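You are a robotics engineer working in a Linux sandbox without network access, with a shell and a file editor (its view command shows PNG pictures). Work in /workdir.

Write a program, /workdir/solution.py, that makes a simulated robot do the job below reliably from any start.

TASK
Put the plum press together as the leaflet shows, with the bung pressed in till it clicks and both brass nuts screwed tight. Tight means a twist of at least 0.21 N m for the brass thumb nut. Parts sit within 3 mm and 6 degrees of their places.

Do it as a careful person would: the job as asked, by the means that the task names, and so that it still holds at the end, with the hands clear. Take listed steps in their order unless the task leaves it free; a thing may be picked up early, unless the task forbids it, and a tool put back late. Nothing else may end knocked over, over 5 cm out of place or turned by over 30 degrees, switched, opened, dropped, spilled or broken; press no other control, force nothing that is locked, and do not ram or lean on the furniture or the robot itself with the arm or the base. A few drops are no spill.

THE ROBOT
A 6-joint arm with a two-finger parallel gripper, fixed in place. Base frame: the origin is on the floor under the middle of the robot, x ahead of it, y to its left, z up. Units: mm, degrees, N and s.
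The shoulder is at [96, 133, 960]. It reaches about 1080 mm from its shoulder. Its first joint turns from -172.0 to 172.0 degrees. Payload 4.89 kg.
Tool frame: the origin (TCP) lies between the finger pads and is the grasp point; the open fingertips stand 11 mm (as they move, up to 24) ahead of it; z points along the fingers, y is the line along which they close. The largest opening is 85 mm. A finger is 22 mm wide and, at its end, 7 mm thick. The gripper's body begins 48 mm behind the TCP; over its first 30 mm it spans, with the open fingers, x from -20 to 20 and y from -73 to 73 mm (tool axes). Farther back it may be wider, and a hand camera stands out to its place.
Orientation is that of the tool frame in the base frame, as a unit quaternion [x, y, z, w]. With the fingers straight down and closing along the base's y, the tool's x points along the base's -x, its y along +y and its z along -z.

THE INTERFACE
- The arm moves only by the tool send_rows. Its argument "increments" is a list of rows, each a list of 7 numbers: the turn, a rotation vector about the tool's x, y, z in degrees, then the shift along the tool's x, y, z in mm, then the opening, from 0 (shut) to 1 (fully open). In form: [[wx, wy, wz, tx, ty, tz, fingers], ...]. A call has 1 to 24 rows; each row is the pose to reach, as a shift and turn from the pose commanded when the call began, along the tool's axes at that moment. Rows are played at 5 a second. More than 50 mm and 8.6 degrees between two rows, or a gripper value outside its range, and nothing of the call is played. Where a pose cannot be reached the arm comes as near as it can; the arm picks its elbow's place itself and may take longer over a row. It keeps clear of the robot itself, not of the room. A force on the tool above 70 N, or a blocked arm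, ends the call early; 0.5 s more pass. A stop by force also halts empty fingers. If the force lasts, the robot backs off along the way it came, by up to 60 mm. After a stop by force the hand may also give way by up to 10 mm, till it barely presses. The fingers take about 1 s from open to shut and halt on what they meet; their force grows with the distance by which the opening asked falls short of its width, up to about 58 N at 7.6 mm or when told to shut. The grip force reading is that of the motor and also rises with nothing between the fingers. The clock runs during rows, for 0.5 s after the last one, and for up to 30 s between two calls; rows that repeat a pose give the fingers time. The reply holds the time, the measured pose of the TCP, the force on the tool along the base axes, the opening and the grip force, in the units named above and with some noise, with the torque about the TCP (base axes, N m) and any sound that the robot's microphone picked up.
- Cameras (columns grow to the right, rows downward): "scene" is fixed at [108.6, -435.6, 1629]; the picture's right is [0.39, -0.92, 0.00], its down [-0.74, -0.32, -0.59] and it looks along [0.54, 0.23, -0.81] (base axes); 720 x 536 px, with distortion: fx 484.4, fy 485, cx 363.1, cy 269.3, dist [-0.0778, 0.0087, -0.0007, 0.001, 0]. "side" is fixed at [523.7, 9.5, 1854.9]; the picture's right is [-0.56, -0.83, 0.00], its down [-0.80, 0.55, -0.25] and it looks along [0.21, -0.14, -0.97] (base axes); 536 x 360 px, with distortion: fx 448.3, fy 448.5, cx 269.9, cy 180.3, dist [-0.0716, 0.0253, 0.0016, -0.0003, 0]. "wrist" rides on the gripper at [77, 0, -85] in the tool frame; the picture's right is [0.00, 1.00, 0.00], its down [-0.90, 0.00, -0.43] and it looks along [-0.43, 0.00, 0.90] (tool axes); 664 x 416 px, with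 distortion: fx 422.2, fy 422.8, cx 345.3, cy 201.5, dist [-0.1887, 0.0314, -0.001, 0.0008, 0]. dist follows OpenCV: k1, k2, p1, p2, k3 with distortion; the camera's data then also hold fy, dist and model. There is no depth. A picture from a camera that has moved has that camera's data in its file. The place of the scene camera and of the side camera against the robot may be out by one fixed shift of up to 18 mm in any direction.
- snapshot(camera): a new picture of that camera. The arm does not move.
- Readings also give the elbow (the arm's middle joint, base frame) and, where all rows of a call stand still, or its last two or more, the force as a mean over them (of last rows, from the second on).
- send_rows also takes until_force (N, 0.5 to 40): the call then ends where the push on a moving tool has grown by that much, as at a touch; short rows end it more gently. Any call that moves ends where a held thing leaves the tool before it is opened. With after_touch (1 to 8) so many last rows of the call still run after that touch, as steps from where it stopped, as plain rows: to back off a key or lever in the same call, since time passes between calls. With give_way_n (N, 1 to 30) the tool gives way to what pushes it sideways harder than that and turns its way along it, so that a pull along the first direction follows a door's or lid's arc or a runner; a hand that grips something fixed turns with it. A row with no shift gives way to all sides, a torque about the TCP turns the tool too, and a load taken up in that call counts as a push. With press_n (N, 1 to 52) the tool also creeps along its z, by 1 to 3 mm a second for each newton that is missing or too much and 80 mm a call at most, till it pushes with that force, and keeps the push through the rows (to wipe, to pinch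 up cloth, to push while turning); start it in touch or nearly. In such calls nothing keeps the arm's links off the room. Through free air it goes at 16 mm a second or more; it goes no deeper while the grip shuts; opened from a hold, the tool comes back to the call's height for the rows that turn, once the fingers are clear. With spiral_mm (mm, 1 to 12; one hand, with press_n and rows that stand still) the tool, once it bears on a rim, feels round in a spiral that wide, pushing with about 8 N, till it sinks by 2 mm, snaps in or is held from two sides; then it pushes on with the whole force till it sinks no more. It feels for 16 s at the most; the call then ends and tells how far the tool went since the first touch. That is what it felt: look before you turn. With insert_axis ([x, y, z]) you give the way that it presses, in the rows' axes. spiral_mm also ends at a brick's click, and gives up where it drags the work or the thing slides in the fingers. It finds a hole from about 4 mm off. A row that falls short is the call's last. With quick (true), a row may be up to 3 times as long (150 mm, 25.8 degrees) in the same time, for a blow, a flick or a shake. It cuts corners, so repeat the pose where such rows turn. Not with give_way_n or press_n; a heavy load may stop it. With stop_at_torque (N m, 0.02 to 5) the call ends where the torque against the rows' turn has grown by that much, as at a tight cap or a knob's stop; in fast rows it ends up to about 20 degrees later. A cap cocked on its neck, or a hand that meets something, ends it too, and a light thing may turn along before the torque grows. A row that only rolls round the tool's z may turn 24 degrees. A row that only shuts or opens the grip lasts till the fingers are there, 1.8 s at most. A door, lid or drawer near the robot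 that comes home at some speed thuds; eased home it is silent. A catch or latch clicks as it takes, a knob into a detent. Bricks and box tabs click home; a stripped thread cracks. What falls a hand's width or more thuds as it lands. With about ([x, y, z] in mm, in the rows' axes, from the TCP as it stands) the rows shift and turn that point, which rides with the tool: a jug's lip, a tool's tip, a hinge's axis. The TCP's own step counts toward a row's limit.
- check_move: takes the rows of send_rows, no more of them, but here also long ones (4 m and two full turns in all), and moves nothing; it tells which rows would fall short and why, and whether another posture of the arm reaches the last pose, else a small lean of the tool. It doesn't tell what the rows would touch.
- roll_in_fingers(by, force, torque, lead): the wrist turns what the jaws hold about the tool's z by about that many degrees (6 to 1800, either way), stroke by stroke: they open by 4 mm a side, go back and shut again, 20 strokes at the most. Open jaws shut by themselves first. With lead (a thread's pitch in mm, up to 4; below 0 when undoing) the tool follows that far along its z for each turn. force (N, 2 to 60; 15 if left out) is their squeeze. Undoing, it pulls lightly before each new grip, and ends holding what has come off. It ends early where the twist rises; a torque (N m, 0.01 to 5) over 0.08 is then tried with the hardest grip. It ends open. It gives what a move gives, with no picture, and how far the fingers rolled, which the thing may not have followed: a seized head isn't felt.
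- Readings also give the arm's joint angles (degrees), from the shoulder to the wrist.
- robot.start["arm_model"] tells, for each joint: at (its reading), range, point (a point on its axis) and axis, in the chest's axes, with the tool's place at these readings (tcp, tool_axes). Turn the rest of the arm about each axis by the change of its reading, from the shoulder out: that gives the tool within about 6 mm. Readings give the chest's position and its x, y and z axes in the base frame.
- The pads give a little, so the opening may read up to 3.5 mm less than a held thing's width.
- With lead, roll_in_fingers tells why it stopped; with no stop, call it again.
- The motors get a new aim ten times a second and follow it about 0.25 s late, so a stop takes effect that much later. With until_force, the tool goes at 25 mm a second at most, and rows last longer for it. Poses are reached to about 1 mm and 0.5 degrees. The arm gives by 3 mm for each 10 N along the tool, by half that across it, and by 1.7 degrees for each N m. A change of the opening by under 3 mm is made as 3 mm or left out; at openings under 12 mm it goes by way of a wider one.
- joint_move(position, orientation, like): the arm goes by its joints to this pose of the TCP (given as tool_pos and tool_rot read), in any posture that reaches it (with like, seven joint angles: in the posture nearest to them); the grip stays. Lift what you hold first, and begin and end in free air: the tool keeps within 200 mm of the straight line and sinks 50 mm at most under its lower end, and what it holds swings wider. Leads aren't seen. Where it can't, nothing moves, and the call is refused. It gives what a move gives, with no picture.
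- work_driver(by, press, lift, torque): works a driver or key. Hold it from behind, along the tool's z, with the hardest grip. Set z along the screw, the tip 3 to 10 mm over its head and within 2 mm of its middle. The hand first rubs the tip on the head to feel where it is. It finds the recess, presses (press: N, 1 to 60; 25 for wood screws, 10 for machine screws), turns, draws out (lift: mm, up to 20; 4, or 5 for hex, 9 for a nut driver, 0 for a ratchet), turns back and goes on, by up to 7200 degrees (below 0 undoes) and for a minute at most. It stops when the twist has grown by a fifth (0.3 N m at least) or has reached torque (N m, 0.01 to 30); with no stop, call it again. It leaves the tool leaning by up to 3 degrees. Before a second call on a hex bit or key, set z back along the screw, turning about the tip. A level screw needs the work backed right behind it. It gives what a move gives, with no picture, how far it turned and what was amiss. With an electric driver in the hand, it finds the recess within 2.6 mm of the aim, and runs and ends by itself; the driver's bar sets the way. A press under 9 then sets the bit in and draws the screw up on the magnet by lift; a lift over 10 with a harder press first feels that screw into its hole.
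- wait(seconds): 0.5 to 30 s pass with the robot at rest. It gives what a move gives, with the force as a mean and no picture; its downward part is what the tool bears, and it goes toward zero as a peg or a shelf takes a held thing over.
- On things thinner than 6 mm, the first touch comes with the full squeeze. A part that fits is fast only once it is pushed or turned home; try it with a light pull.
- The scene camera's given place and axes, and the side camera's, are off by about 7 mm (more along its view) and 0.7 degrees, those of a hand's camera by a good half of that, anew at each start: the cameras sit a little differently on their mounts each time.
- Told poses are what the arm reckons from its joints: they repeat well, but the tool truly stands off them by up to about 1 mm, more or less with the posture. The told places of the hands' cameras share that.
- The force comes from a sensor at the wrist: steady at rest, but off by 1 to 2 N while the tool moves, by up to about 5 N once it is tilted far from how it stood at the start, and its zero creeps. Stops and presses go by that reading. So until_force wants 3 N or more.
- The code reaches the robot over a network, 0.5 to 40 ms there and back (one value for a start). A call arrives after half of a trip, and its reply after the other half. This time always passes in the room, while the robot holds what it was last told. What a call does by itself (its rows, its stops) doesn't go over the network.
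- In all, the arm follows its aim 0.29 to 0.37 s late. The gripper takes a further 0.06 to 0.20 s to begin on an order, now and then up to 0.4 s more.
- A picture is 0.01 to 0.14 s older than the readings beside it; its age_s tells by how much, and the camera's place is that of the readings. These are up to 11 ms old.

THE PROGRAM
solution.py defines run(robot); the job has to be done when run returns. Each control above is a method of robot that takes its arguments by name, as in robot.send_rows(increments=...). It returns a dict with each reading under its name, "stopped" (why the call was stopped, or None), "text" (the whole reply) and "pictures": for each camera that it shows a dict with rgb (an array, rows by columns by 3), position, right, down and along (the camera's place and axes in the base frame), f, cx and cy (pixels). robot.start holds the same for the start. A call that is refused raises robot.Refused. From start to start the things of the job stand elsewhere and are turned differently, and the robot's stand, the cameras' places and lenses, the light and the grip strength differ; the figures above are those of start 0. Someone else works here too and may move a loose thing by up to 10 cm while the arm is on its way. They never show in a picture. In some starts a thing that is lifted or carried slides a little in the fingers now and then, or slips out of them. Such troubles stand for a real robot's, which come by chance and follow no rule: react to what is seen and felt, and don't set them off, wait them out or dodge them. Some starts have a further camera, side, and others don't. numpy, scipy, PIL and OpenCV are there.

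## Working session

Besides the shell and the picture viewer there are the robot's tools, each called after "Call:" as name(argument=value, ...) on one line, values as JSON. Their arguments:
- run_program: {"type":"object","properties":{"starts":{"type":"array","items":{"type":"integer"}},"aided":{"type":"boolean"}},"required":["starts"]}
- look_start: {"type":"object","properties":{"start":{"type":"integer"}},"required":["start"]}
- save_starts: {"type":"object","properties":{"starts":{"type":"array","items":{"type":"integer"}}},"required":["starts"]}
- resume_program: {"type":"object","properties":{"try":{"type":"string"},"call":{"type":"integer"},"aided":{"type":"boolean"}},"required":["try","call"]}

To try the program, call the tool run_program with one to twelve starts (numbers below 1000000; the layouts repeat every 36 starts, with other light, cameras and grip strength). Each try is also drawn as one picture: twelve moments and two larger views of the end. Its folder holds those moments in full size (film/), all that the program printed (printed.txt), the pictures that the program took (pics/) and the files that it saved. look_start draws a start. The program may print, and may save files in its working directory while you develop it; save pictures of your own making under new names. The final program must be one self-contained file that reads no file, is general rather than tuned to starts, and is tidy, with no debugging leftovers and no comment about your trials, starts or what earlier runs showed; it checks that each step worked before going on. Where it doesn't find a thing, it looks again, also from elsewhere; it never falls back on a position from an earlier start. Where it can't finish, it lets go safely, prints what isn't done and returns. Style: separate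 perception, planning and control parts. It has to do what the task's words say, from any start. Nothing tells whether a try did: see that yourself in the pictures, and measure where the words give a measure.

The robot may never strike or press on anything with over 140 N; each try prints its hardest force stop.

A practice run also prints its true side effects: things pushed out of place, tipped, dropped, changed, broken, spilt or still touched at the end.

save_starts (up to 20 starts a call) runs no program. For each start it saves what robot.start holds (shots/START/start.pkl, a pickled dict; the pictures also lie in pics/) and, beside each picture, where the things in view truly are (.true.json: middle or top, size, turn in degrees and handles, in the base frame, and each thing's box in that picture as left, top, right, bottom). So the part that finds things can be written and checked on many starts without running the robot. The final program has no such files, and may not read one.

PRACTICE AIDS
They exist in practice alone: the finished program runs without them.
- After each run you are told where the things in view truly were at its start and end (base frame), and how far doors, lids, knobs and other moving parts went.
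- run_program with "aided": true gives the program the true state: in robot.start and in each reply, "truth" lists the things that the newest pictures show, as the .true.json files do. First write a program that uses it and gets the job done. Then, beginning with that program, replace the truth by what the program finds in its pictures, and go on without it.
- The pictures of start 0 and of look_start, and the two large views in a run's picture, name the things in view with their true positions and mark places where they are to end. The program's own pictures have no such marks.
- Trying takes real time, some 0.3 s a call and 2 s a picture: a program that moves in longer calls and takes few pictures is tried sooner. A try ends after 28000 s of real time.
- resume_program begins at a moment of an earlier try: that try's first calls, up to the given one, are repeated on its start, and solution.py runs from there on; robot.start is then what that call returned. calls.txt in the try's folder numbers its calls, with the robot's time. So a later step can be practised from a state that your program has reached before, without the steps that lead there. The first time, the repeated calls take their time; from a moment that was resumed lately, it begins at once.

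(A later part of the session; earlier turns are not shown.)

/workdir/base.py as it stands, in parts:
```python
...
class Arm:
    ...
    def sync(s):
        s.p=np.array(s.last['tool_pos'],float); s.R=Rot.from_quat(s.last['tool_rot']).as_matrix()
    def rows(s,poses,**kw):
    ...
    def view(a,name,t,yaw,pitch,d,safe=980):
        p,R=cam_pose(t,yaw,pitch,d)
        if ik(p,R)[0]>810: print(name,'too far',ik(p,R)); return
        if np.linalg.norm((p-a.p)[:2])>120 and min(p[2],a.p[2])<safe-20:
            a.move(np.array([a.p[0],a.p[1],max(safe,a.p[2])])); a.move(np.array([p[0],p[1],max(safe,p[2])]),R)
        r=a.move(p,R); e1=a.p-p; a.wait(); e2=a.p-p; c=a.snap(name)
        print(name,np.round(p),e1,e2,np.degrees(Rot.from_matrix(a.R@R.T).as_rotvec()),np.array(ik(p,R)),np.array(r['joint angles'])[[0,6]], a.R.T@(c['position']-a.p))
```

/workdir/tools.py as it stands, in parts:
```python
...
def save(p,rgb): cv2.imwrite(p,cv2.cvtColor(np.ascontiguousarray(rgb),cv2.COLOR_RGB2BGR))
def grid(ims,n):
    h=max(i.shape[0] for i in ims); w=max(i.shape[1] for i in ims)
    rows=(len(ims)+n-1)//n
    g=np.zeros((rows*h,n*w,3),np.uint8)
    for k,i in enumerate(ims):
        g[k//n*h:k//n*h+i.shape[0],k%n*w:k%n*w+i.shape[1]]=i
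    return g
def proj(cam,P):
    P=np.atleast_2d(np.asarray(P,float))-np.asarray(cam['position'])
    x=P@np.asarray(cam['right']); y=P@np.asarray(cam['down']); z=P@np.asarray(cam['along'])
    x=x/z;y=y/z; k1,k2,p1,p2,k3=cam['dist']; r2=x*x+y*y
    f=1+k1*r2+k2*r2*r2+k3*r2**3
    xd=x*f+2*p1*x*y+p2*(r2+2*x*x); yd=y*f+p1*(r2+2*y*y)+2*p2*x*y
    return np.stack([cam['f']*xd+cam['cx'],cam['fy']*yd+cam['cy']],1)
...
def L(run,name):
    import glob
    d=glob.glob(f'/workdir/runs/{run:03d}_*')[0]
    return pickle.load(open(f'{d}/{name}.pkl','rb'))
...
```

View /workdir/tmp/a.png

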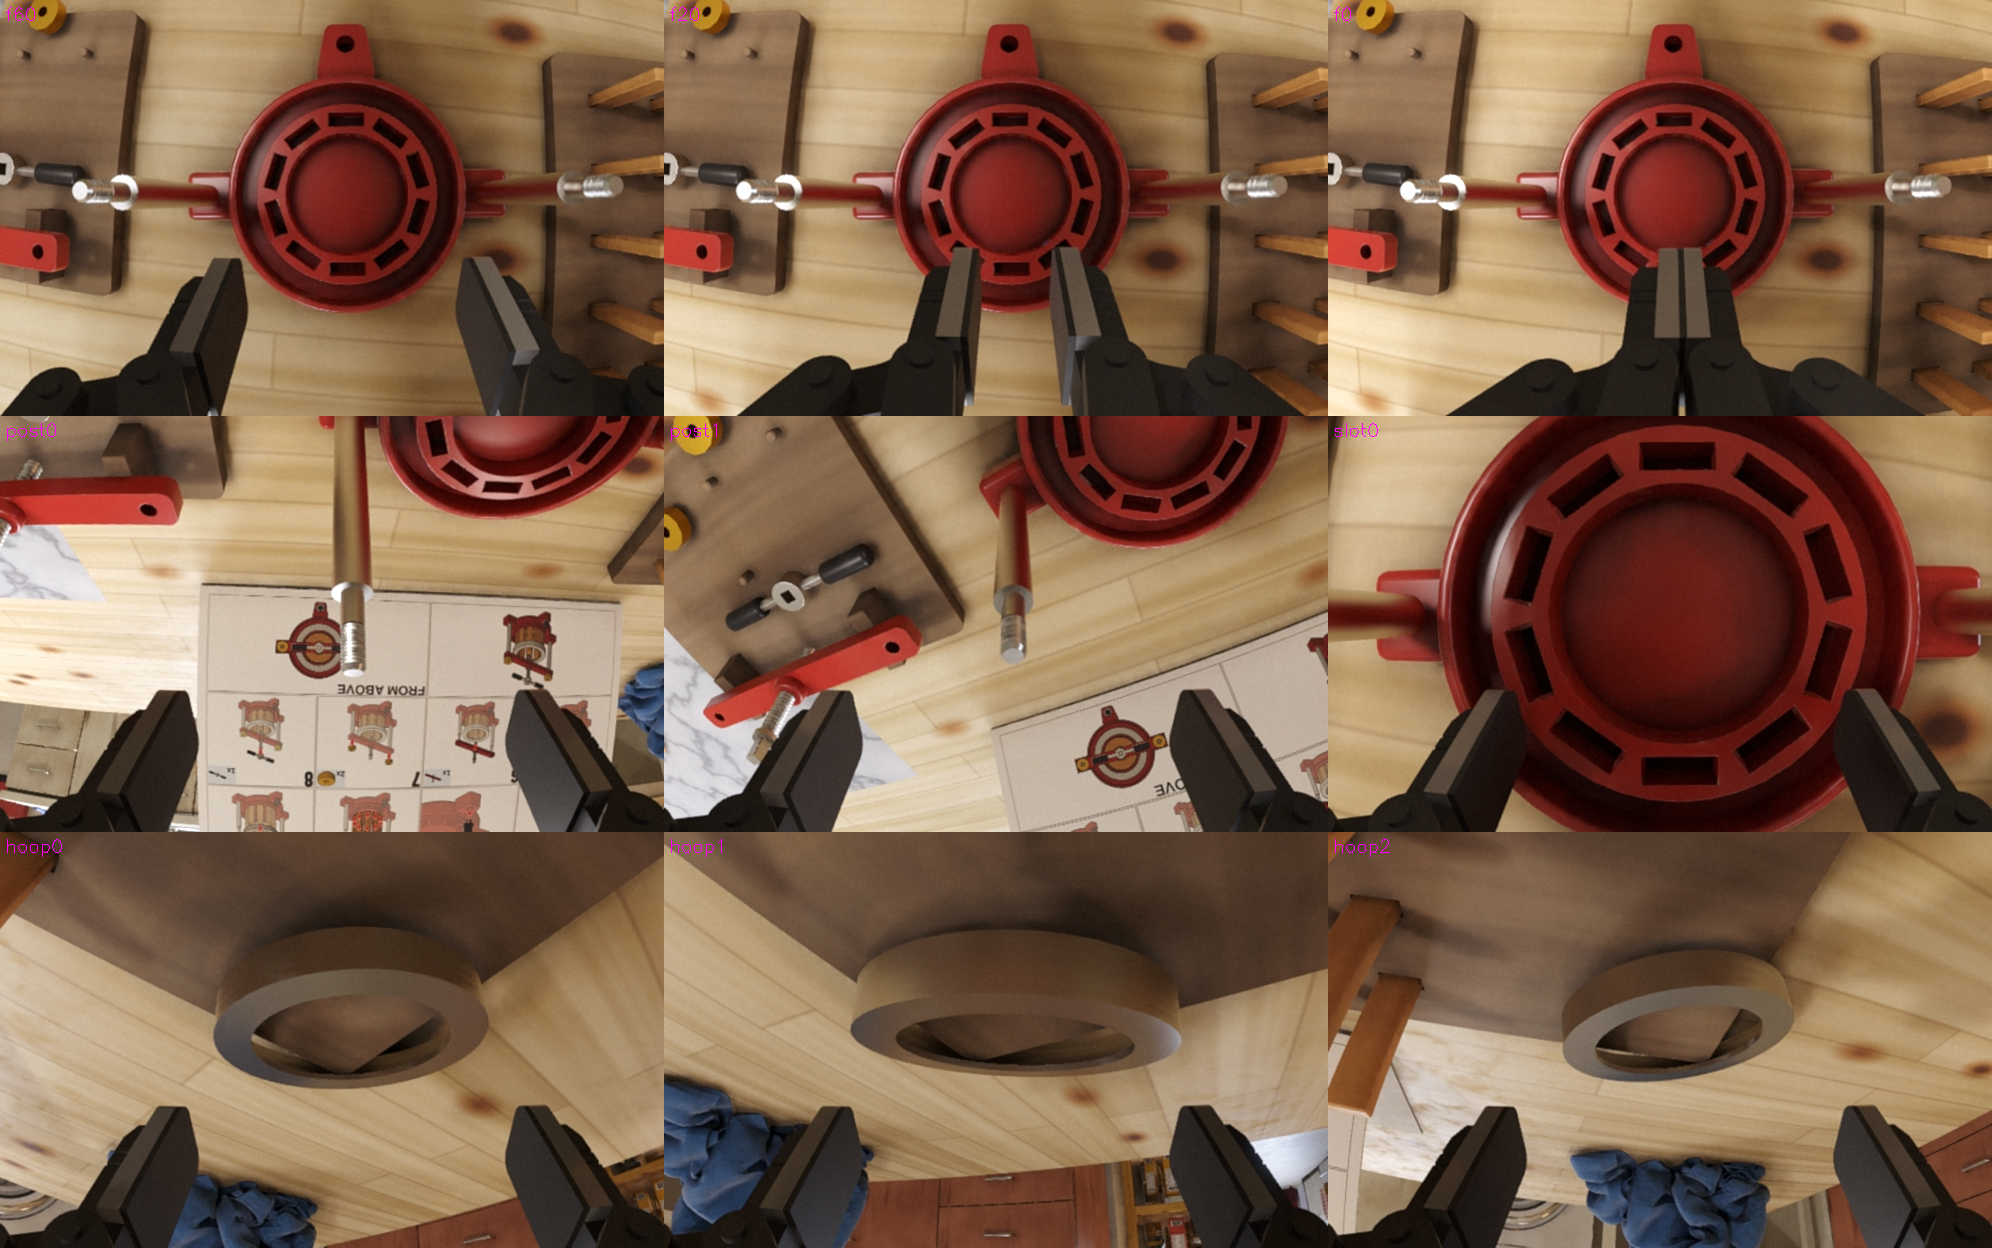

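View /workdir/tmp/b.png

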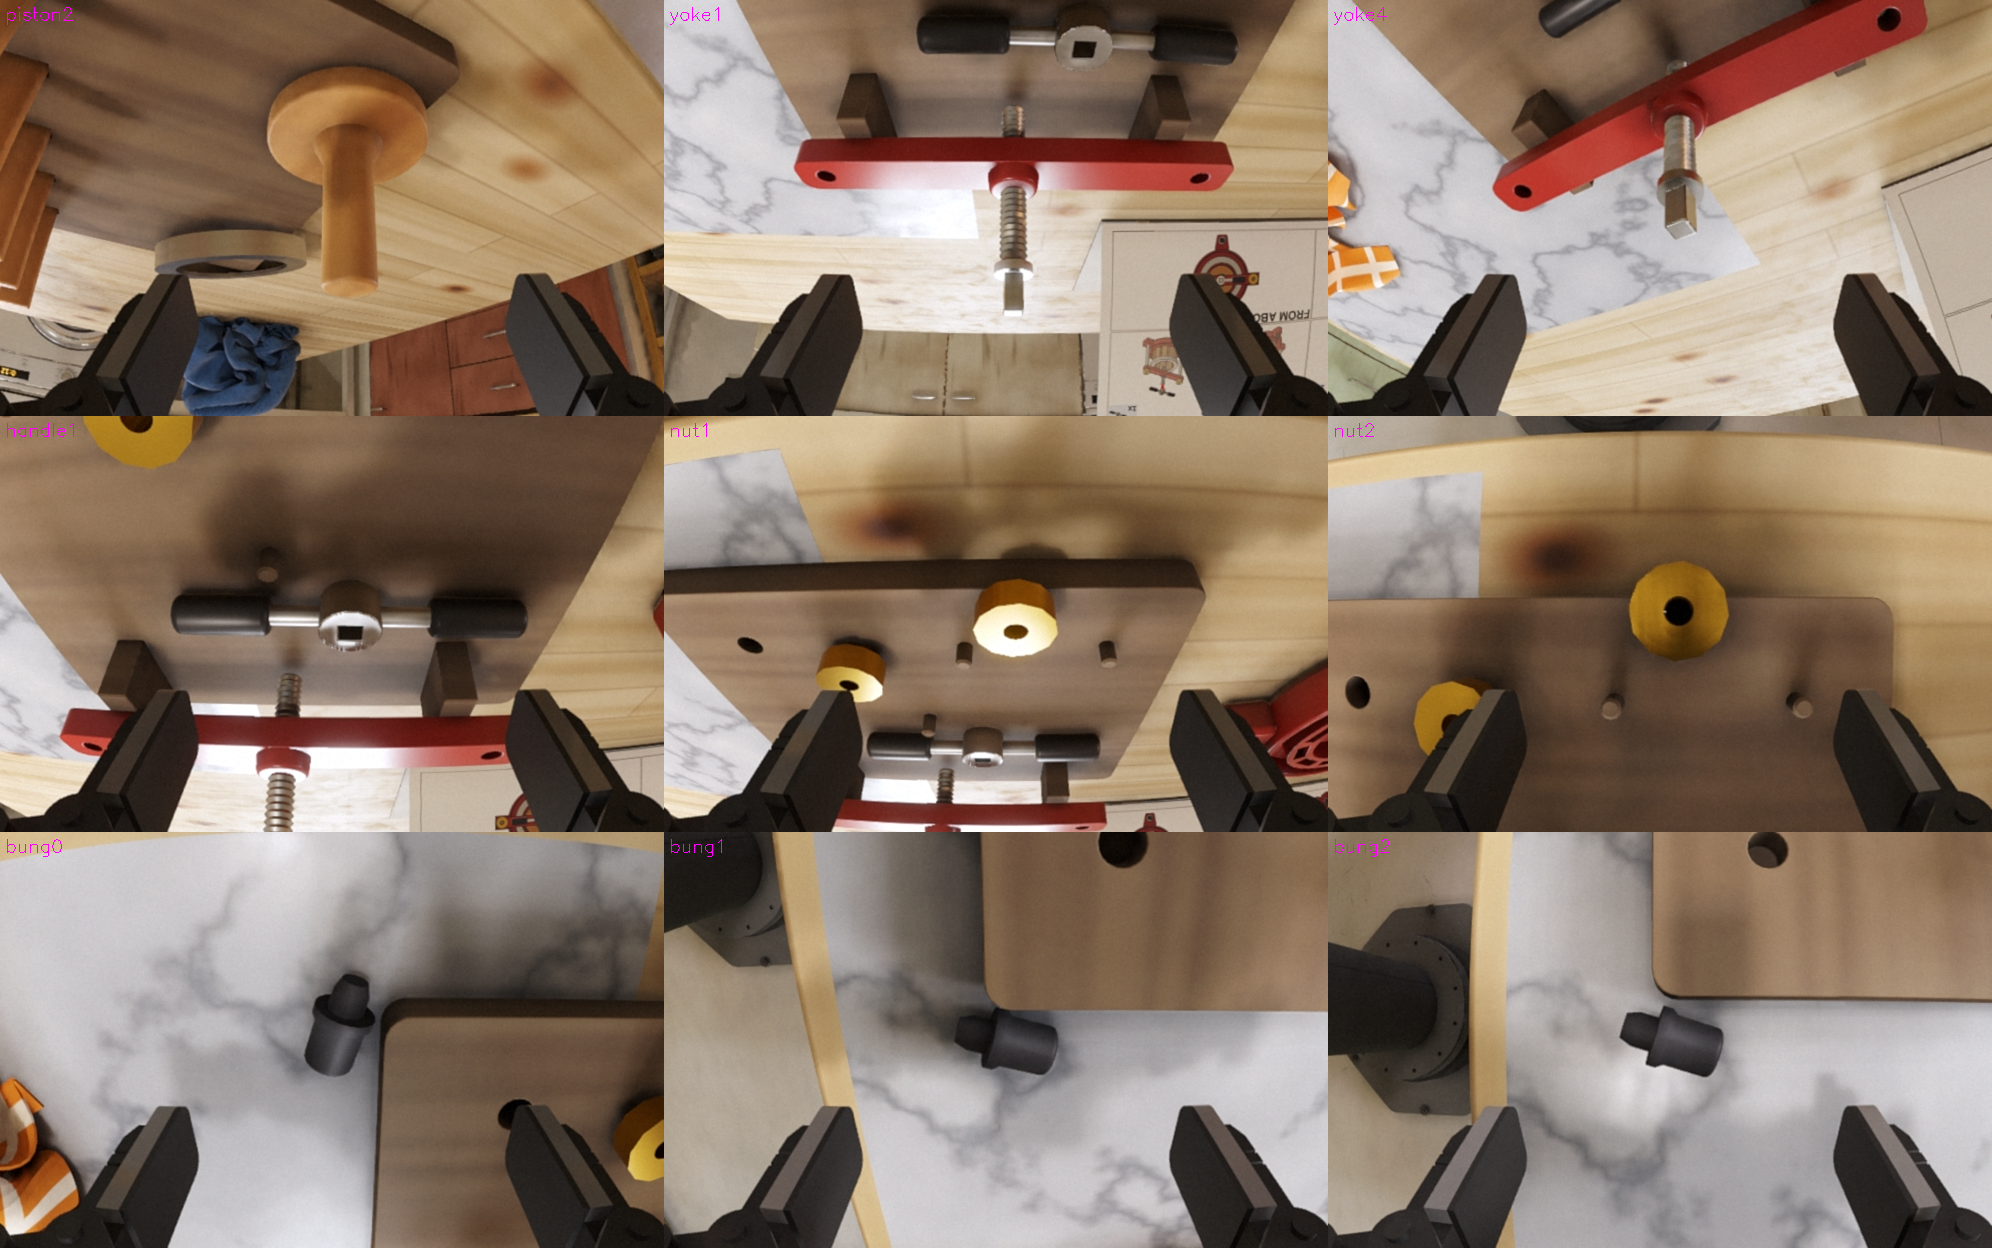

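```bash
mkdir -p /workdir/src; cd /workdir; cat > src/10_geometry.py <<'EOF'
# ======================================================================
# Geometry: rigid poses (4x4 matrices, mm) and polygon shapes
# ======================================================================

EX, EY, UP = np.eye(3)


def unit(v):
    v = np.asarray(v, float)
    return v / np.maximum(np.linalg.norm(v, axis=-1, keepdims=True), 1e-12)


def heading(degrees):
    return np.array([np.cos(np.radians(degrees)), np.sin(np.radians(degrees)), 0.0])


def bearing(v):
    return float(np.degrees(np.arctan2(v[1], v[0])))


def wrap(degrees, period=360.0):
    return (degrees + period / 2) % period - period / 2


def angle_between(a, b):
    return float(np.degrees(np.arccos(np.clip(unit(a) @ unit(b), -1, 1))))


def pose(position=(0, 0, 0), rotation=None):
    T = np.eye(4)
    T[:3, 3] = position
    if rotation is not None:
        T[:3, :3] = rotation
    return T


def shift(x=0.0, y=0.0, z=0.0):
    return pose((x, y, z))


def turn(axis, degrees):
    return pose(rotation=Rotation.from_rotvec(unit(axis) * np.radians(degrees)).as_matrix())


def frame(position, z, x):
    """The pose with this z axis whose x axis is as near to x as can be."""
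    z = unit(z)
    y = unit(np.cross(z, x))
    return pose(position, np.column_stack([np.cross(y, z), y, z]))


def upright(position, yaw=0.0):
    return frame(position, UP, heading(yaw))


def twist(step):
    """The pose of a step [shift in mm, rotation vector in degrees]."""
    return pose(step[:3], Rotation.from_rotvec(np.radians(step[3:])).as_matrix())


def untwist(T):
    return np.concatenate([T[:3, 3], np.degrees(Rotation.from_matrix(T[:3, :3]).as_rotvec())])


def inverse(T):
    return pose(-T[:3, :3].T @ T[:3, 3], T[:3, :3].T)


def apply(T, points):
    return np.asarray(points, float) @ T[:3, :3].T + T[:3, 3]


def moved(T, offset):
    return pose(offset) @ T


def raised(T, height):
    return moved(T, UP * height)


def between(A, B, share):
    """The pose that lies this share of the straight way from A to B."""
    return A @ twist(untwist(inverse(A) @ B) * share)


def gap(A, B):
    """Distance (mm) and angle (degrees) between two poses."""
    step = untwist(inverse(A) @ B)
    return float(np.linalg.norm(step[:3])), float(np.linalg.norm(step[3:]))


def tilt_of(T):
    return angle_between(T[:3, 2], UP)


def yaw_of(T):
    return bearing(T[:3, 0])


class Shape:
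    """Triangles, for hiding and touching, and edges, for matching with pictures.

    An edge is its two ends and the normals of the two faces that meet there.
    """

    def __init__(self, triangles, edges):
        self.triangles = np.asarray(triangles, float).reshape(-1, 3, 3)
        self.edges = np.asarray(edges, float).reshape(-1, 4, 3)

    def __add__(self, other):
        return Shape(np.concatenate([self.triangles, other.triangles]),
                     np.concatenate([self.edges, other.edges]))

    def at(self, T):
        edges = self.edges @ T[:3, :3].T
        edges[:, :2] += T[:3, 3]
        return Shape(apply(T, self.triangles), edges)

    def unmarked(self):
        return Shape(self.triangles, [])

    @cached_property
    def cloud(self):
        """Points all over the surface, about 2 mm apart."""
        points = []
        for a, b, c in self.triangles:
            n, m = (int(np.linalg.norm(side) / 2.0) + 2 for side in (b - a, c - a))
            u, v = np.meshgrid(np.linspace(0, 1, n), np.linspace(0, 1, m))
            inside = u + v <= 1.0001
            points.append(a + u[inside, None] * (b - a) + v[inside, None] * (c - a))
        points = np.concatenate(points)
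        return points[np.unique(np.round(points / 1.5), axis=0, return_index=True)[1]]


def join(shapes):
    return reduce(Shape.__add__, shapes)


def circle(radius, sides):
    a = np.arange(sides) * 2 * np.pi / sides
    return radius * np.column_stack([np.cos(a), np.sin(a)])


def polygon(across_flats, corners, sides):
    """A regular polygon with a flat toward +x, given by `sides` points at even angles."""
    a = np.arange(sides) * 360.0 / sides
    return circle(1.0, sides) * (across_flats / 2 / np.cos(np.radians(wrap(a, 360.0 / corners))))[:, None]


def rectangle(length, width, corner=0.0):
    signs = np.array([[1, 1], [-1, 1], [-1, -1], [1, -1]])
    if not corner:
        return signs * [length / 2, width / 2]
    return np.array([s * [length / 2 - corner, width / 2 - corner] + corner * heading(90 * k + a)[:2]
                     for k, s in enumerate(signs) for a in (0, 30, 60, 90)])


def loft(sections):
    """The surface through (outline, z) sections that run from below, round the outside, to the top."""
    rings = np.array([np.column_stack([outline, np.full(len(outline), z)]) for outline, z in sections])
    a, b = rings[:-1], np.roll(rings[:-1], -1, axis=1)
    d, c = rings[1:], np.roll(rings[1:], -1, axis=1)
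    normal = unit(np.cross(c - a, d - b))
    triangles = np.concatenate([np.stack([b, a, c], 2), np.stack([d, a, c], 2)]).reshape(-1, 3, 3)
    area = np.linalg.norm(np.cross(triangles[:, 1] - triangles[:, 0], triangles[:, 2] - triangles[:, 0]), axis=1)
    level = np.stack([a, b, np.roll(normal, 1, axis=0), normal], 2)
    level = level if np.allclose(rings[0], rings[-1]) else level[1:]
    rising = np.stack([a, d, np.roll(normal, 1, axis=1), normal], 2)
    edges = np.concatenate([level.reshape(-1, 4, 3), rising.reshape(-1, 4, 3)])
    bent = np.sum(edges[:, 2] * edges[:, 3], axis=1) < 0.99999
    return Shape(triangles[area > 1e-6], edges[bent & (np.linalg.norm(edges[:, 1] - edges[:, 0], axis=1) > 1e-6)])


def lathe(profile, sides=32):
    return loft([(circle(r, sides), z) for r, z in profile])


def rod(radius, z0, z1, sides=24):
    return lathe([(0, z0), (radius, z0), (radius, z1), (0, z1)], sides)


def prism(outline, z0, z1):
    middle = np.zeros_like(outline) + np.mean(outline, axis=0)
    return loft([(middle, z0), (outline, z0), (outline, z1), (middle, z1)])


def box(length, width, z0, z1, corner=0.0):
    return prism(rectangle(length, width, corner), z0, z1)


def opening(outline, z):
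    """The rim of a hole in a level face: edges without a surface."""
    a = np.column_stack([outline, np.full(len(outline), z)])
    up = np.tile(UP, (len(a), 1))
    return Shape([], np.stack([a, np.roll(a, -1, axis=0), up, 0 * up], 1))
EOF
cat > src/00_head.py <<'EOF'
"""Put the plum press together."""

from dataclasses import dataclass, field
from functools import cached_property, lru_cache, reduce

import cv2
import numpy as np
from scipy import ndimage
from scipy.spatial.transform import Rotation

EOF
cat > src/30_vision.py <<'EOF'
# ======================================================================
# Perception: pictures, and fitting a shape's edges to them
# ======================================================================


class View:
    """One picture with its lens and the pose of its camera (x right, y down, z along)."""

    def __init__(self, picture, camera=None):
        self.rgb = np.ascontiguousarray(picture["rgb"])
        self.told = pose(picture["position"], Rotation.from_matrix(
            np.column_stack([picture["right"], picture["down"], picture["along"]])).as_matrix())
        self.camera = self.told if camera is None else camera
        self.focal = np.array([picture["f"], picture.get("fy", picture["f"])])
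        self.centre = np.array([picture["cx"], picture["cy"]])
        self.dist = np.array(picture.get("dist", np.zeros(5)), float)
        self.size = np.array(self.rgb.shape[1::-1])
        self.tool = None
        self.hidden = np.zeros(self.rgb.shape[:2], np.uint8)

    @property
    def eye(self):
        return self.camera[:3, 3]

    def project(self, points):
        local = (np.asarray(points, float) - self.eye) @ self.camera[:3, :3]
        x, y = np.moveaxis(np.clip(local[..., :2] / np.maximum(local[..., 2:], 1.0), -1.3, 1.3), -1, 0)
        k1, k2, p1, p2, k3 = self.dist
        r2 = x * x + y * y
        radial = 1 + r2 * (k1 + r2 * (k2 + r2 * k3))
        return self.centre + self.focal * np.stack([x * radial + 2 * p1 * x * y + p2 * (r2 + 2 * x * x),
                                                    y * radial + p1 * (r2 + 2 * y * y) + 2 * p2 * x * y], -1)

    def rays(self, pixels):
        matrix = np.array([[self.focal[0], 0, self.centre[0]], [0, self.focal[1], self.centre[1]], [0, 0, 1]])
        flat = cv2.undistortPoints(np.asarray(pixels, float).reshape(-1, 1, 2), matrix, self.dist)[:, 0]
        return unit(np.column_stack([flat, np.ones(len(flat))])) @ self.camera[:3, :3].T

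    def on_level(self, pixels, z):
        rays = self.rays(pixels)
        return self.eye + rays * ((z - self.eye[2]) / np.minimum(rays[:, 2], -1e-3))[:, None]

    def shows(self, pixels, margin=3):
        """Which pixels lie in the picture and clear of the robot's own fingers."""
        inside = np.all((pixels > margin) & (pixels < self.size - 1 - margin), axis=-1)
        column, row = np.moveaxis(np.clip(pixels, 0, self.size - 1).astype(int), -1, 0)
        return inside & (self.hidden[row, column] == 0)

    @cached_property
    def gradients(self):
        """Column and row gradients of brightness and of two colour contrasts, even in light and shade."""
        tone = np.log(self.rgb.astype(np.float32) + 40.0)
        light = cv2.GaussianBlur(tone.mean(axis=2), (0, 0), 0.7)
        colour = cv2.GaussianBlur(np.dstack([tone[..., 0] - tone[..., 1], tone[..., 1] - tone[..., 2]]), (0, 0), 1.0)
        planes = np.dstack([light, 1.2 * colour])
        return [cv2.Scharr(planes, cv2.CV_32F, dx, dy) / 32 for dx, dy in ((1, 0), (0, 1))]

    @cached_property
    def grain(self):
        """The size of a gradient that is mere noise."""
        return float(np.percentile(np.linalg.norm(self.gradients[0][::3, ::3], axis=2), 40)) + 0.001


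def sample(image, pixels):
    pixels = np.asarray(pixels, np.float32)
    return cv2.remap(image, pixels[..., 0], pixels[..., 1], cv2.INTER_LINEAR, borderMode=cv2.BORDER_REPLICATE)


def blocked(points, eye, triangles):
    """Which points have one of the triangles between them and the eye."""
    if not len(triangles) or not len(points):
        return np.zeros(len(points), bool)
    a, b, c = np.moveaxis(triangles - eye, 1, 0)
    volume = np.sum(a * np.cross(b, c), axis=1)
    front = volume > 1e-6
    a, b, c, volume = a[front], b[front], c[front], volume[front, None]
    rays = (points - eye).astype(np.float32)
    u, v, w = (rays @ (np.cross(p, q) / volume).T.astype(np.float32) for p, q in ((b, c), (c, a), (a, b)))
    return np.any((u >= 0) & (v >= 0) & (w >= 0) & (u + v + w > 1.004), axis=1)


def visible_edges(shape, T, view, cover=None, spacing=3.0):
    """Points (in the shape's frame) on the edges that the view should show, with their directions."""
    eye = apply(inverse(T), view.eye)
    a, b, n1, n2 = np.moveaxis(shape.edges, 1, 0)
    toward = unit(eye - (a + b) / 2)
    f1, f2 = np.sum(n1 * toward, axis=1), np.sum(n2 * toward, axis=1)
    crease = (np.sum(n1 * n2, axis=1) < 0.5) & (np.maximum(f1, f2) > 0.05)
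    index = np.flatnonzero(crease | (f1 * f2 < 0))
    lengths = np.linalg.norm(view.project(apply(T, a[index])) - view.project(apply(T, b[index])), axis=1)
    ends = np.concatenate([[0], np.cumsum(lengths)])
    marks = np.arange(spacing / 2, ends[-1], spacing)
    which = np.searchsorted(ends, marks) - 1
    share, index = (marks - ends[which]) / lengths[which], index[which]
    points = a[index] + share[:, None] * (b - a)[index]
    keep = view.shows(view.project(apply(T, points)))
    points, index, share = points[keep], index[keep], share[keep]
    lifted = points + 0.3 * unit(n1 + n2)[index]
    keep = ~blocked(lifted, eye, shape.triangles)
    if cover is not None:
        keep &= ~blocked(apply(T, lifted), view.eye, cover.triangles)
    return points[keep], unit(b - a)[index[keep]], index[keep], share[keep]


def edge_frames(view, points, directions):
    """Pixels of edge points (base frame), and the edges' normals in the picture."""
    pixels = view.project(points)
    along = unit(view.project(points + 0.1 * directions) - pixels)
    return pixels, np.stack([-along[..., 1], along[..., 0]], -1)


def edge_profiles(view, pixels, normals, offsets):
    """How strongly an edge of the right direction shows at these offsets along the normals."""
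    along = np.stack([normals[:, 1], -normals[:, 0]], -1)
    spots = pixels[:, None] + offsets[None, :, None] * normals[:, None]
    gx, gy = (sum(sample(g, spots + k * along[:, None]) for k in (-1.2, 0, 1.2)) / 3 for g in view.gradients)
    nx, ny = normals[:, 0, None, None], normals[:, 1, None, None]
    return np.linalg.norm(gx * nx + gy * ny, axis=2), np.linalg.norm(gx * ny - gy * nx, axis=2)


def find_edges(view, pixels, normals, reach):
    """For each point, the offset (pixels) to the likeliest edge within reach, and a weight from 0 to 1."""
    step = 0.5 if reach < 6 else 1.0
    offsets = np.arange(-np.ceil(reach + 1), np.ceil(reach + 1) + 0.01, step)
    across, along = edge_profiles(view, pixels, normals, offsets)
    inner = across[:, 1:-1]
    clear = np.maximum(inner - 1.5 * along[:, 1:-1] - view.grain, 0)
    weight = clear / (clear + 4 * view.grain + 0.01) * ((inner >= across[:, :-2]) & (inner > across[:, 2:]))
    best = np.argmax(weight * np.exp(-1.0 * (offsets[1:-1] / reach) ** 2), axis=1)
    rows = np.arange(len(best))
    low, top, high = (across[rows, best + k] for k in range(3))
    fine = 0.5 * (low - high) / np.minimum(low - 2 * top + high, -1e-9)
    return offsets[best + 1] + step * np.clip(fine, -0.5, 0.5), weight[rows, best]
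EOF
cat > lib.py <<'EOF'
import glob as _g
for _f in sorted(_g.glob('/workdir/src/[0-8]*.py')): exec(compile(open(_f).read(),_f,'exec'))
from tools import L, save, grid, load, truth
np.set_printoptions(precision=2,suppress=True,linewidth=170)
def overlay(view,items,s=2,crop=None,cover=None,gamma=0.8):
    im=(255*(view.rgb/255.)**gamma).astype(np.uint8); allp=[]
    for sh,T in items:
        p=visible_edges(sh,T,view,cover,spacing=2.5)[0]
        allp.append(view.project(apply(T,p)))
    allp=np.concatenate(allp) if allp else np.zeros((0,2))
    o=np.zeros(2)
    if crop:
        c=(allp.min(0)+allp.max(0))/2 if len(allp) else view.size/2
        o=np.clip(c-np.array(crop)/2,0,view.size-crop).astype(int)
        im=im[o[1]:o[1]+crop[1],o[0]:o[0]+crop[0]]
    im=cv2.resize(im,None,fx=s,fy=s,interpolation=cv2.INTER_CUBIC)
    for u in (allp-o+0.5)*s-0.5:
        x,y=int(round(u[0])),int(round(u[1]))
        if 0<=x<im.shape[1] and 0<=y<im.shape[0]: im[y:y+(2 if s>=2 else 1),x:x+(2 if s>=2 else 1)]=(0,255,255)
    return im
EOF
cat > shapefit.py <<'EOF'
from lib import *
from scipy.optimize import least_squares
NOM=frame([77,0,-85],[-0.431,0,0.9023],[0,1,0])
def mkview(c,mount=None,use_tool=True):
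    v=View(c); tool=v.told@inverse(NOM)
    if use_tool: tool[:3,3]=c['tool_pos']
    v.tool=tool; v.camera=tool@(NOM if mount is None else mount)
    g=cv2.GaussianBlur(v.rgb.max(2),(0,0),2)
    m=np.zeros_like(v.hidden)
    cv2.fillPoly(m,[np.array([[150,270],[195,270],[205,325],[180,416],[0,416],[0,390],[55,375]]),np.array([[555,270],[510,270],[500,325],[540,416],[664,416],[664,385],[590,320]])],1)
    v.hidden=m
    return v
def shapefit(build,P,free,T,dofs,views,mount=None,fit_mount=False,reaches=(8,6,4,3,2,1.5,1.5),vs=0.3,cover=None,verbose=True):
    P=dict(P); mount=NOM.copy() if mount is None else mount.copy(); offs=np.zeros((len(views),3))
    nf=len(free); nd=len(dofs); nm=6 if fit_mount else 0
    def setcams(mount,offs):
        for v,o in zip(views,offs): v.camera=moved(v.tool,o)@mount
    for reach in reaches:
        sh=build(**P); setcams(mount,offs); obs=[]
        for v in views:
            p,d,idx,share=visible_edges(sh,T,v,cover)
            if len(p)<3: obs.append(None); continue
            px,n=edge_frames(v,apply(T,p),d@T[:3,:3].T); off,w=find_edges(v,px,n,reach)
            obs.append((idx,share,px+off[:,None]*n,n,w))
        def unpack(x):
            Q=dict(P)
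            for k,f in enumerate(free): Q[f]=P[f]+x[k]
            s=np.zeros(6); s[list(dofs)]=x[nf:nf+nd]
            return Q,T@twist(s),(mount@twist(x[nf+nd:nf+nd+6]) if fit_mount else mount),offs+x[nf+nd+nm:].reshape(-1,3)
        cache={}
        def res(x):
            Q,T2,m2,o2=unpack(x); key=tuple(x[:nf])
            if key not in cache: cache[key]=build(**Q).edges
            e=cache[key]; setcams(m2,o2); r=[]
            for v,o in zip(views,obs):
                if o is None: continue
                idx,share,tgt,n,w=o
                p=e[idx,0]+share[:,None]*(e[idx,1]-e[idx,0])
                r.append(np.sum((v.project(apply(T2,p))-tgt)*n,1))
            return np.concatenate(r),o2.ravel()
        W=np.concatenate([o[4] for o in obs if o is not None]); x=np.zeros(nf+nd+nm+3*len(views))
        r0,o0=res(x); J=[];Jo=[]
        for k in range(len(x)):
            e=x.copy(); e[k]=0.01; r1,o1=res(e); J.append((r1-r0)/0.01); Jo.append((o1-o0)/0.01)
        J=np.array(J).T; Jo=np.array(Jo).T*(2.0/vs)
        for it in range(8):
            r=r0+J@x; w=W/(1+(r/(reach/3))**2)**2
            H=J.T@(J*w[:,None])+Jo.T@Jo+np.eye(len(x))*0.05
            x=-np.linalg.solve(H,J.T@(w*r0)+Jo.T@(o0*2.0/vs))
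        P,T,mount,offs=unpack(x)
    setcams(mount,offs)
    if verbose:
        print({k:round(float(P[k]),2) for k in free}); print('T',T[:3,3],'yaw',round(yaw_of(T),2),'tilt',round(tilt_of(T),2),'inl',round(np.mean((abs(r)<0.7)*W),3),'rms',round(np.sqrt(np.sum(w*r*r)/w.sum()),3),'offs rms',np.sqrt((offs**2).mean(0)))
        if fit_mount: print('mount',untwist(inverse(NOM)@mount),mount[:3,3])
    return P,T,mount,offs
EOF
cat > fit_pan.py <<'EOF'
from shapefit import *
def pan(ro=76,ri=72,hr=32,so=58,si=39,hs=28,sr=48,sl=23,sw=9,hy=96,hd=6,hz=26,sy=112,w0=18,w1=12,px=92,pr=7,ph=136,tr=4,th=166,ex=106,ew=14,eh=30):
    s=lathe([(0,0),(ro,0),(ro,hr),(ri,hr),(ri,10)],72)+lathe([(so,10),(so,hs),(si,hs),(si,10)],60)
    for k in range(10): s=s+opening(rectangle(sl,sw),hs).at(turn(UP,36*k)@shift(0,sr))
    s=s+opening(circle(hd,20),hz).at(shift(0,-hy))+prism(np.array([[-w1,-sy],[w1,-sy],[w0,-70],[-w0,-70]]),0,hz)
    for k in (0,180):
        s=s+(lathe([(pr,eh),(pr,ph),(tr,ph),(tr,th),(0,th)],24).at(shift(px))+prism(np.array([[70,-ew],[ex,-ew],[ex,ew],[70,ew]]),0,eh)).at(turn(UP,k))
    return s
import inspect
def defaults(f): return {k:float(v.default) for k,v in inspect.signature(f).parameters.items()}
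if __name__=='__main__':
    names='pan0 pan1 pan2 pan3 pan4 pan5 pan7 pan8 pan9 pan10 pan6 post0 post1 spout0 spout1 slot0'.split()
    views=[mkview(L(6,k)) for k in names]
    P=defaults(pan); T=upright([707.8,-194.6,740],-130)
    P,T,m,o=shapefit(pan,P,[],T,[0,1,2,5],views,fit_mount=True,reaches=(16,12,10,8,6),vs=0.1)
    P,T,m,o=shapefit(pan,P,list(P),T,[0,1,2,5],views,m,fit_mount=True,reaches=(8,6,4,3,2,2))
    pickle.dump((P,T,m),open('tmp/pan.pkl','wb')) if (pickle:=__import__('pickle')) else 0
    save('tmp/a.png',grid([overlay(views[k],[(pan(**P),T)],1.5) for k in (0,3,11,15)],2))
EOF
time python3 fit_pan.py
```

```text
{}
T [ 707.49 -194.28  742.38] yaw -129.66 tilt 0.0 inl 0.248 rms 0.958 offs rms [0.23 0.24 0.16]
mount [-1.74  0.32  7.16 -0.26 -0.07  0.12] [ 73.63  -1.74 -78.68]
{'ro': 75.57, 'ri': 70.92, 'hr': 26.78, 'so': 57.02, 'si': 38.35, 'hs': 27.67, 'sr': 46.99, 'sl': 22.36, 'sw': 8.44, 'hy': 98.02, 'hd': 5.69, 'hz': 23.28, 'sy': 111.78, 'w0': 20.4, 'w1': 12.9, 'px': 90.07, 'pr': 6.84, 'ph': 132.44, 'tr': 3.89, 'th': 160.21, 'ex': 103.78, 'ew': 14.49, 'eh': 27.79}
T [ 707.54 -194.43  744.42] yaw -129.79 tilt 0.0 inl 0.548 rms 0.285 offs rms [0.13 0.1  0.11]
mount [-1.64  0.99 10.55 -0.22 -0.07  0.24] [ 71.56  -1.64 -75.91]
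real	0m9.178s
user	0m13.179s
sys	0m0.514s
```

View /workdir/tmp/a.png

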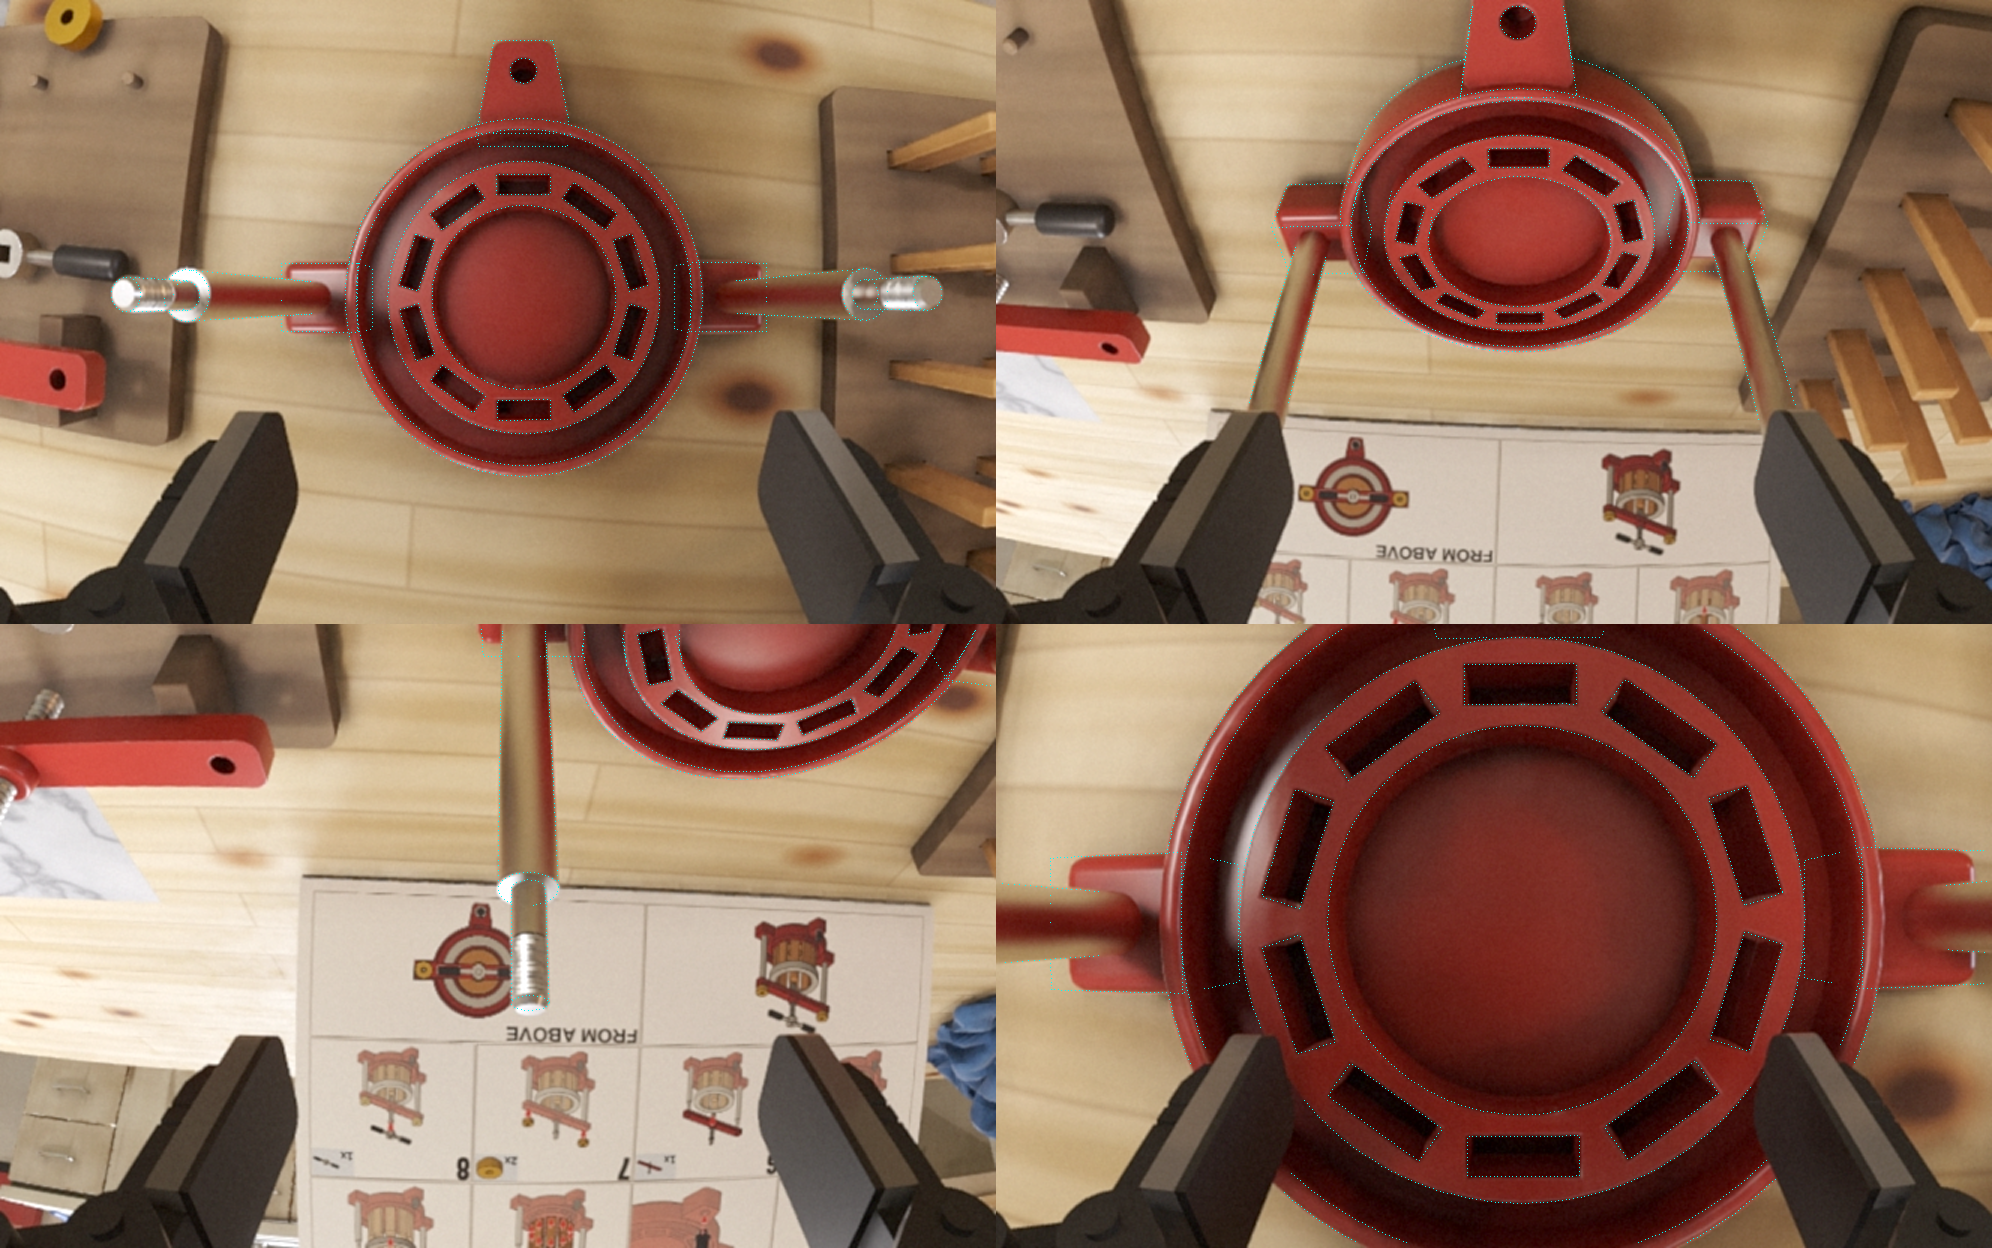

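```bash
cd /workdir; sed -i 's/np.stack(\[b, a, c\], 2)/np.stack([b, c, a], 2)/' src/10_geometry.py; sed -i 's/front = volume > 1e-6/front = volume < -1e-6/' src/30_vision.py
cat > fit_pan.py <<'EOF'
from shapefit import *
import pickle
def pan(ro=76,ri=71,hr=32,b=1.2,so=57,si=38.3,hs=32,sr=47,sl=22.4,sw=8.4,hy=98,hd=5.7,hz=27.7,sy=112,w0=19,w1=12.9,px=90,pr=6.9,ph=137,tr=3.9,th=165,ex=106,ew=14.5,eh=32,fl=14):
    s=lathe([(0,0),(ro,0),(ro,hr-b),(ro-0.3*b,hr-0.3*b),(ro-b,hr),(ri,hr),(ri,8),(0,8)],72)+lathe([(so,8),(so,hs),(si,hs),(si,fl),(0,fl)],60)
    for k in range(10): s=s+opening(rectangle(sl,sw),hs).at(turn(UP,36*k)@shift(0,sr))
    s=s+opening(circle(hd,20),hz).at(shift(0,-hy))+prism(np.array([[-w1,-sy],[w1,-sy],[w0,-72],[-w0,-72]]),0,hz)
    for k in (0,180):
        s=s+(lathe([(pr,eh),(pr,ph),(tr,ph),(tr,th),(0,th)],24).at(shift(px))+prism(np.array([[72,-ew],[ex,-ew],[ex,ew],[72,ew]]),0,eh)).at(turn(UP,k))
    return s
import inspect
def defaults(f): return {k:float(v.default) for k,v in inspect.signature(f).parameters.items()}
if __name__=='__main__':
    names='pan0 pan1 pan2 pan3 pan4 pan5 pan7 pan8 pan9 pan10 pan6 post0 post1 spout0 spout1 slot0'.split()
    for ut in (False,True):
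        views=[mkview(L(6,k),use_tool=ut) for k in names]
        P=defaults(pan); T=upright([707.54,-194.4,740],-129.8); m=NOM@twist([-1.64,0.99,10.55,-0.22,-0.07,0.24])
        P,T,m,o=shapefit(pan,P,[k for k in P if k not in('b',)],T,[0,1,5],views,m,fit_mount=True,reaches=(6,4,3,2,2,2,2))
        print(o.T)
    pickle.dump((P,T,m),open('tmp/pan.pkl','wb'))
    save('tmp/a.png',grid([overlay(views[k],[(pan(**P),T)],1.5) for k in (7,3,12,13)],2))
EOF
time python3 fit_pan.py
```

```text
{'ro': 75.89, 'ri': 70.88, 'hr': 31.2, 'so': 57.01, 'si': 38.37, 'hs': 31.9, 'sr': 46.99, 'sl': 22.35, 'sw': 8.46, 'hy': 98.01, 'hd': 5.65, 'hz': 27.59, 'sy': 111.77, 'w0': 20.06, 'w1': 12.83, 'px': 90.02, 'pr': 6.87, 'ph': 136.84, 'tr': 3.92, 'th': 164.43, 'ex': 103.68, 'ew': 14.73, 'eh': 29.12, 'fl': 18.56}
T [ 708.08 -193.9   740.  ] yaw -129.75 tilt 0.0 inl 0.548 rms 0.277 offs rms [0.15 0.15 0.11]
mount [-1.79  1.23 10.22 -0.17 -0.08  0.19] [ 71.49  -1.79 -76.31]
[[ 0.26  0.25 -0.12 -0.16 -0.04  0.1  -0.07 -0.08 -0.27 -0.   -0.21  0.01  0.17 -0.01  0.04  0.12]
 [ 0.18  0.25  0.01 -0.31  0.05  0.15 -0.01 -0.11  0.08 -0.07 -0.21 -0.13  0.12 -0.12  0.07  0.06]
 [-0.14 -0.06  0.1   0.08  0.05 -0.24  0.1   0.19 -0.12 -0.1   0.01  0.06  0.05 -0.08 -0.04  0.09]]
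{'ro': 75.87, 'ri': 70.86, 'hr': 31.23, 'so': 56.99, 'si': 38.36, 'hs': 31.94, 'sr': 46.97, 'sl': 22.35, 'sw': 8.46, 'hy': 97.99, 'hd': 5.65, 'hz': 27.59, 'sy': 111.74, 'w0': 20.05, 'w1': 12.85, 'px': 90.02, 'pr': 6.85, 'ph': 136.84, 'tr': 3.91, 'th': 164.45, 'ex': 103.63, 'ew': 14.72, 'eh': 29.16, 'fl': 18.6}
T [ 707.52 -194.42  740.  ] yaw -129.77 tilt 0.0 inl 0.549 rms 0.278 offs rms [0.14 0.09 0.1 ]
mount [-1.61  1.06 10.73 -0.19 -0.08  0.22] [ 71.42  -1.61 -75.78]
[[ 0.28  0.19 -0.03 -0.21 -0.09  0.09 -0.03 -0.   -0.34  0.01 -0.01  0.03  0.11  0.1  -0.09 -0.01]
 [ 0.12  0.22  0.12 -0.05 -0.1   0.03  0.04 -0.12 -0.09  0.03 -0.05 -0.01  0.01 -0.11 -0.07  0.02]
 [-0.11 -0.08 -0.01 -0.13  0.18 -0.09  0.1   0.19 -0.04 -0.08  0.03 -0.06  0.09 -0.07 -0.07  0.09]]
real	0m14.279s
user	0m20.832s
sys	0m1.262s
```

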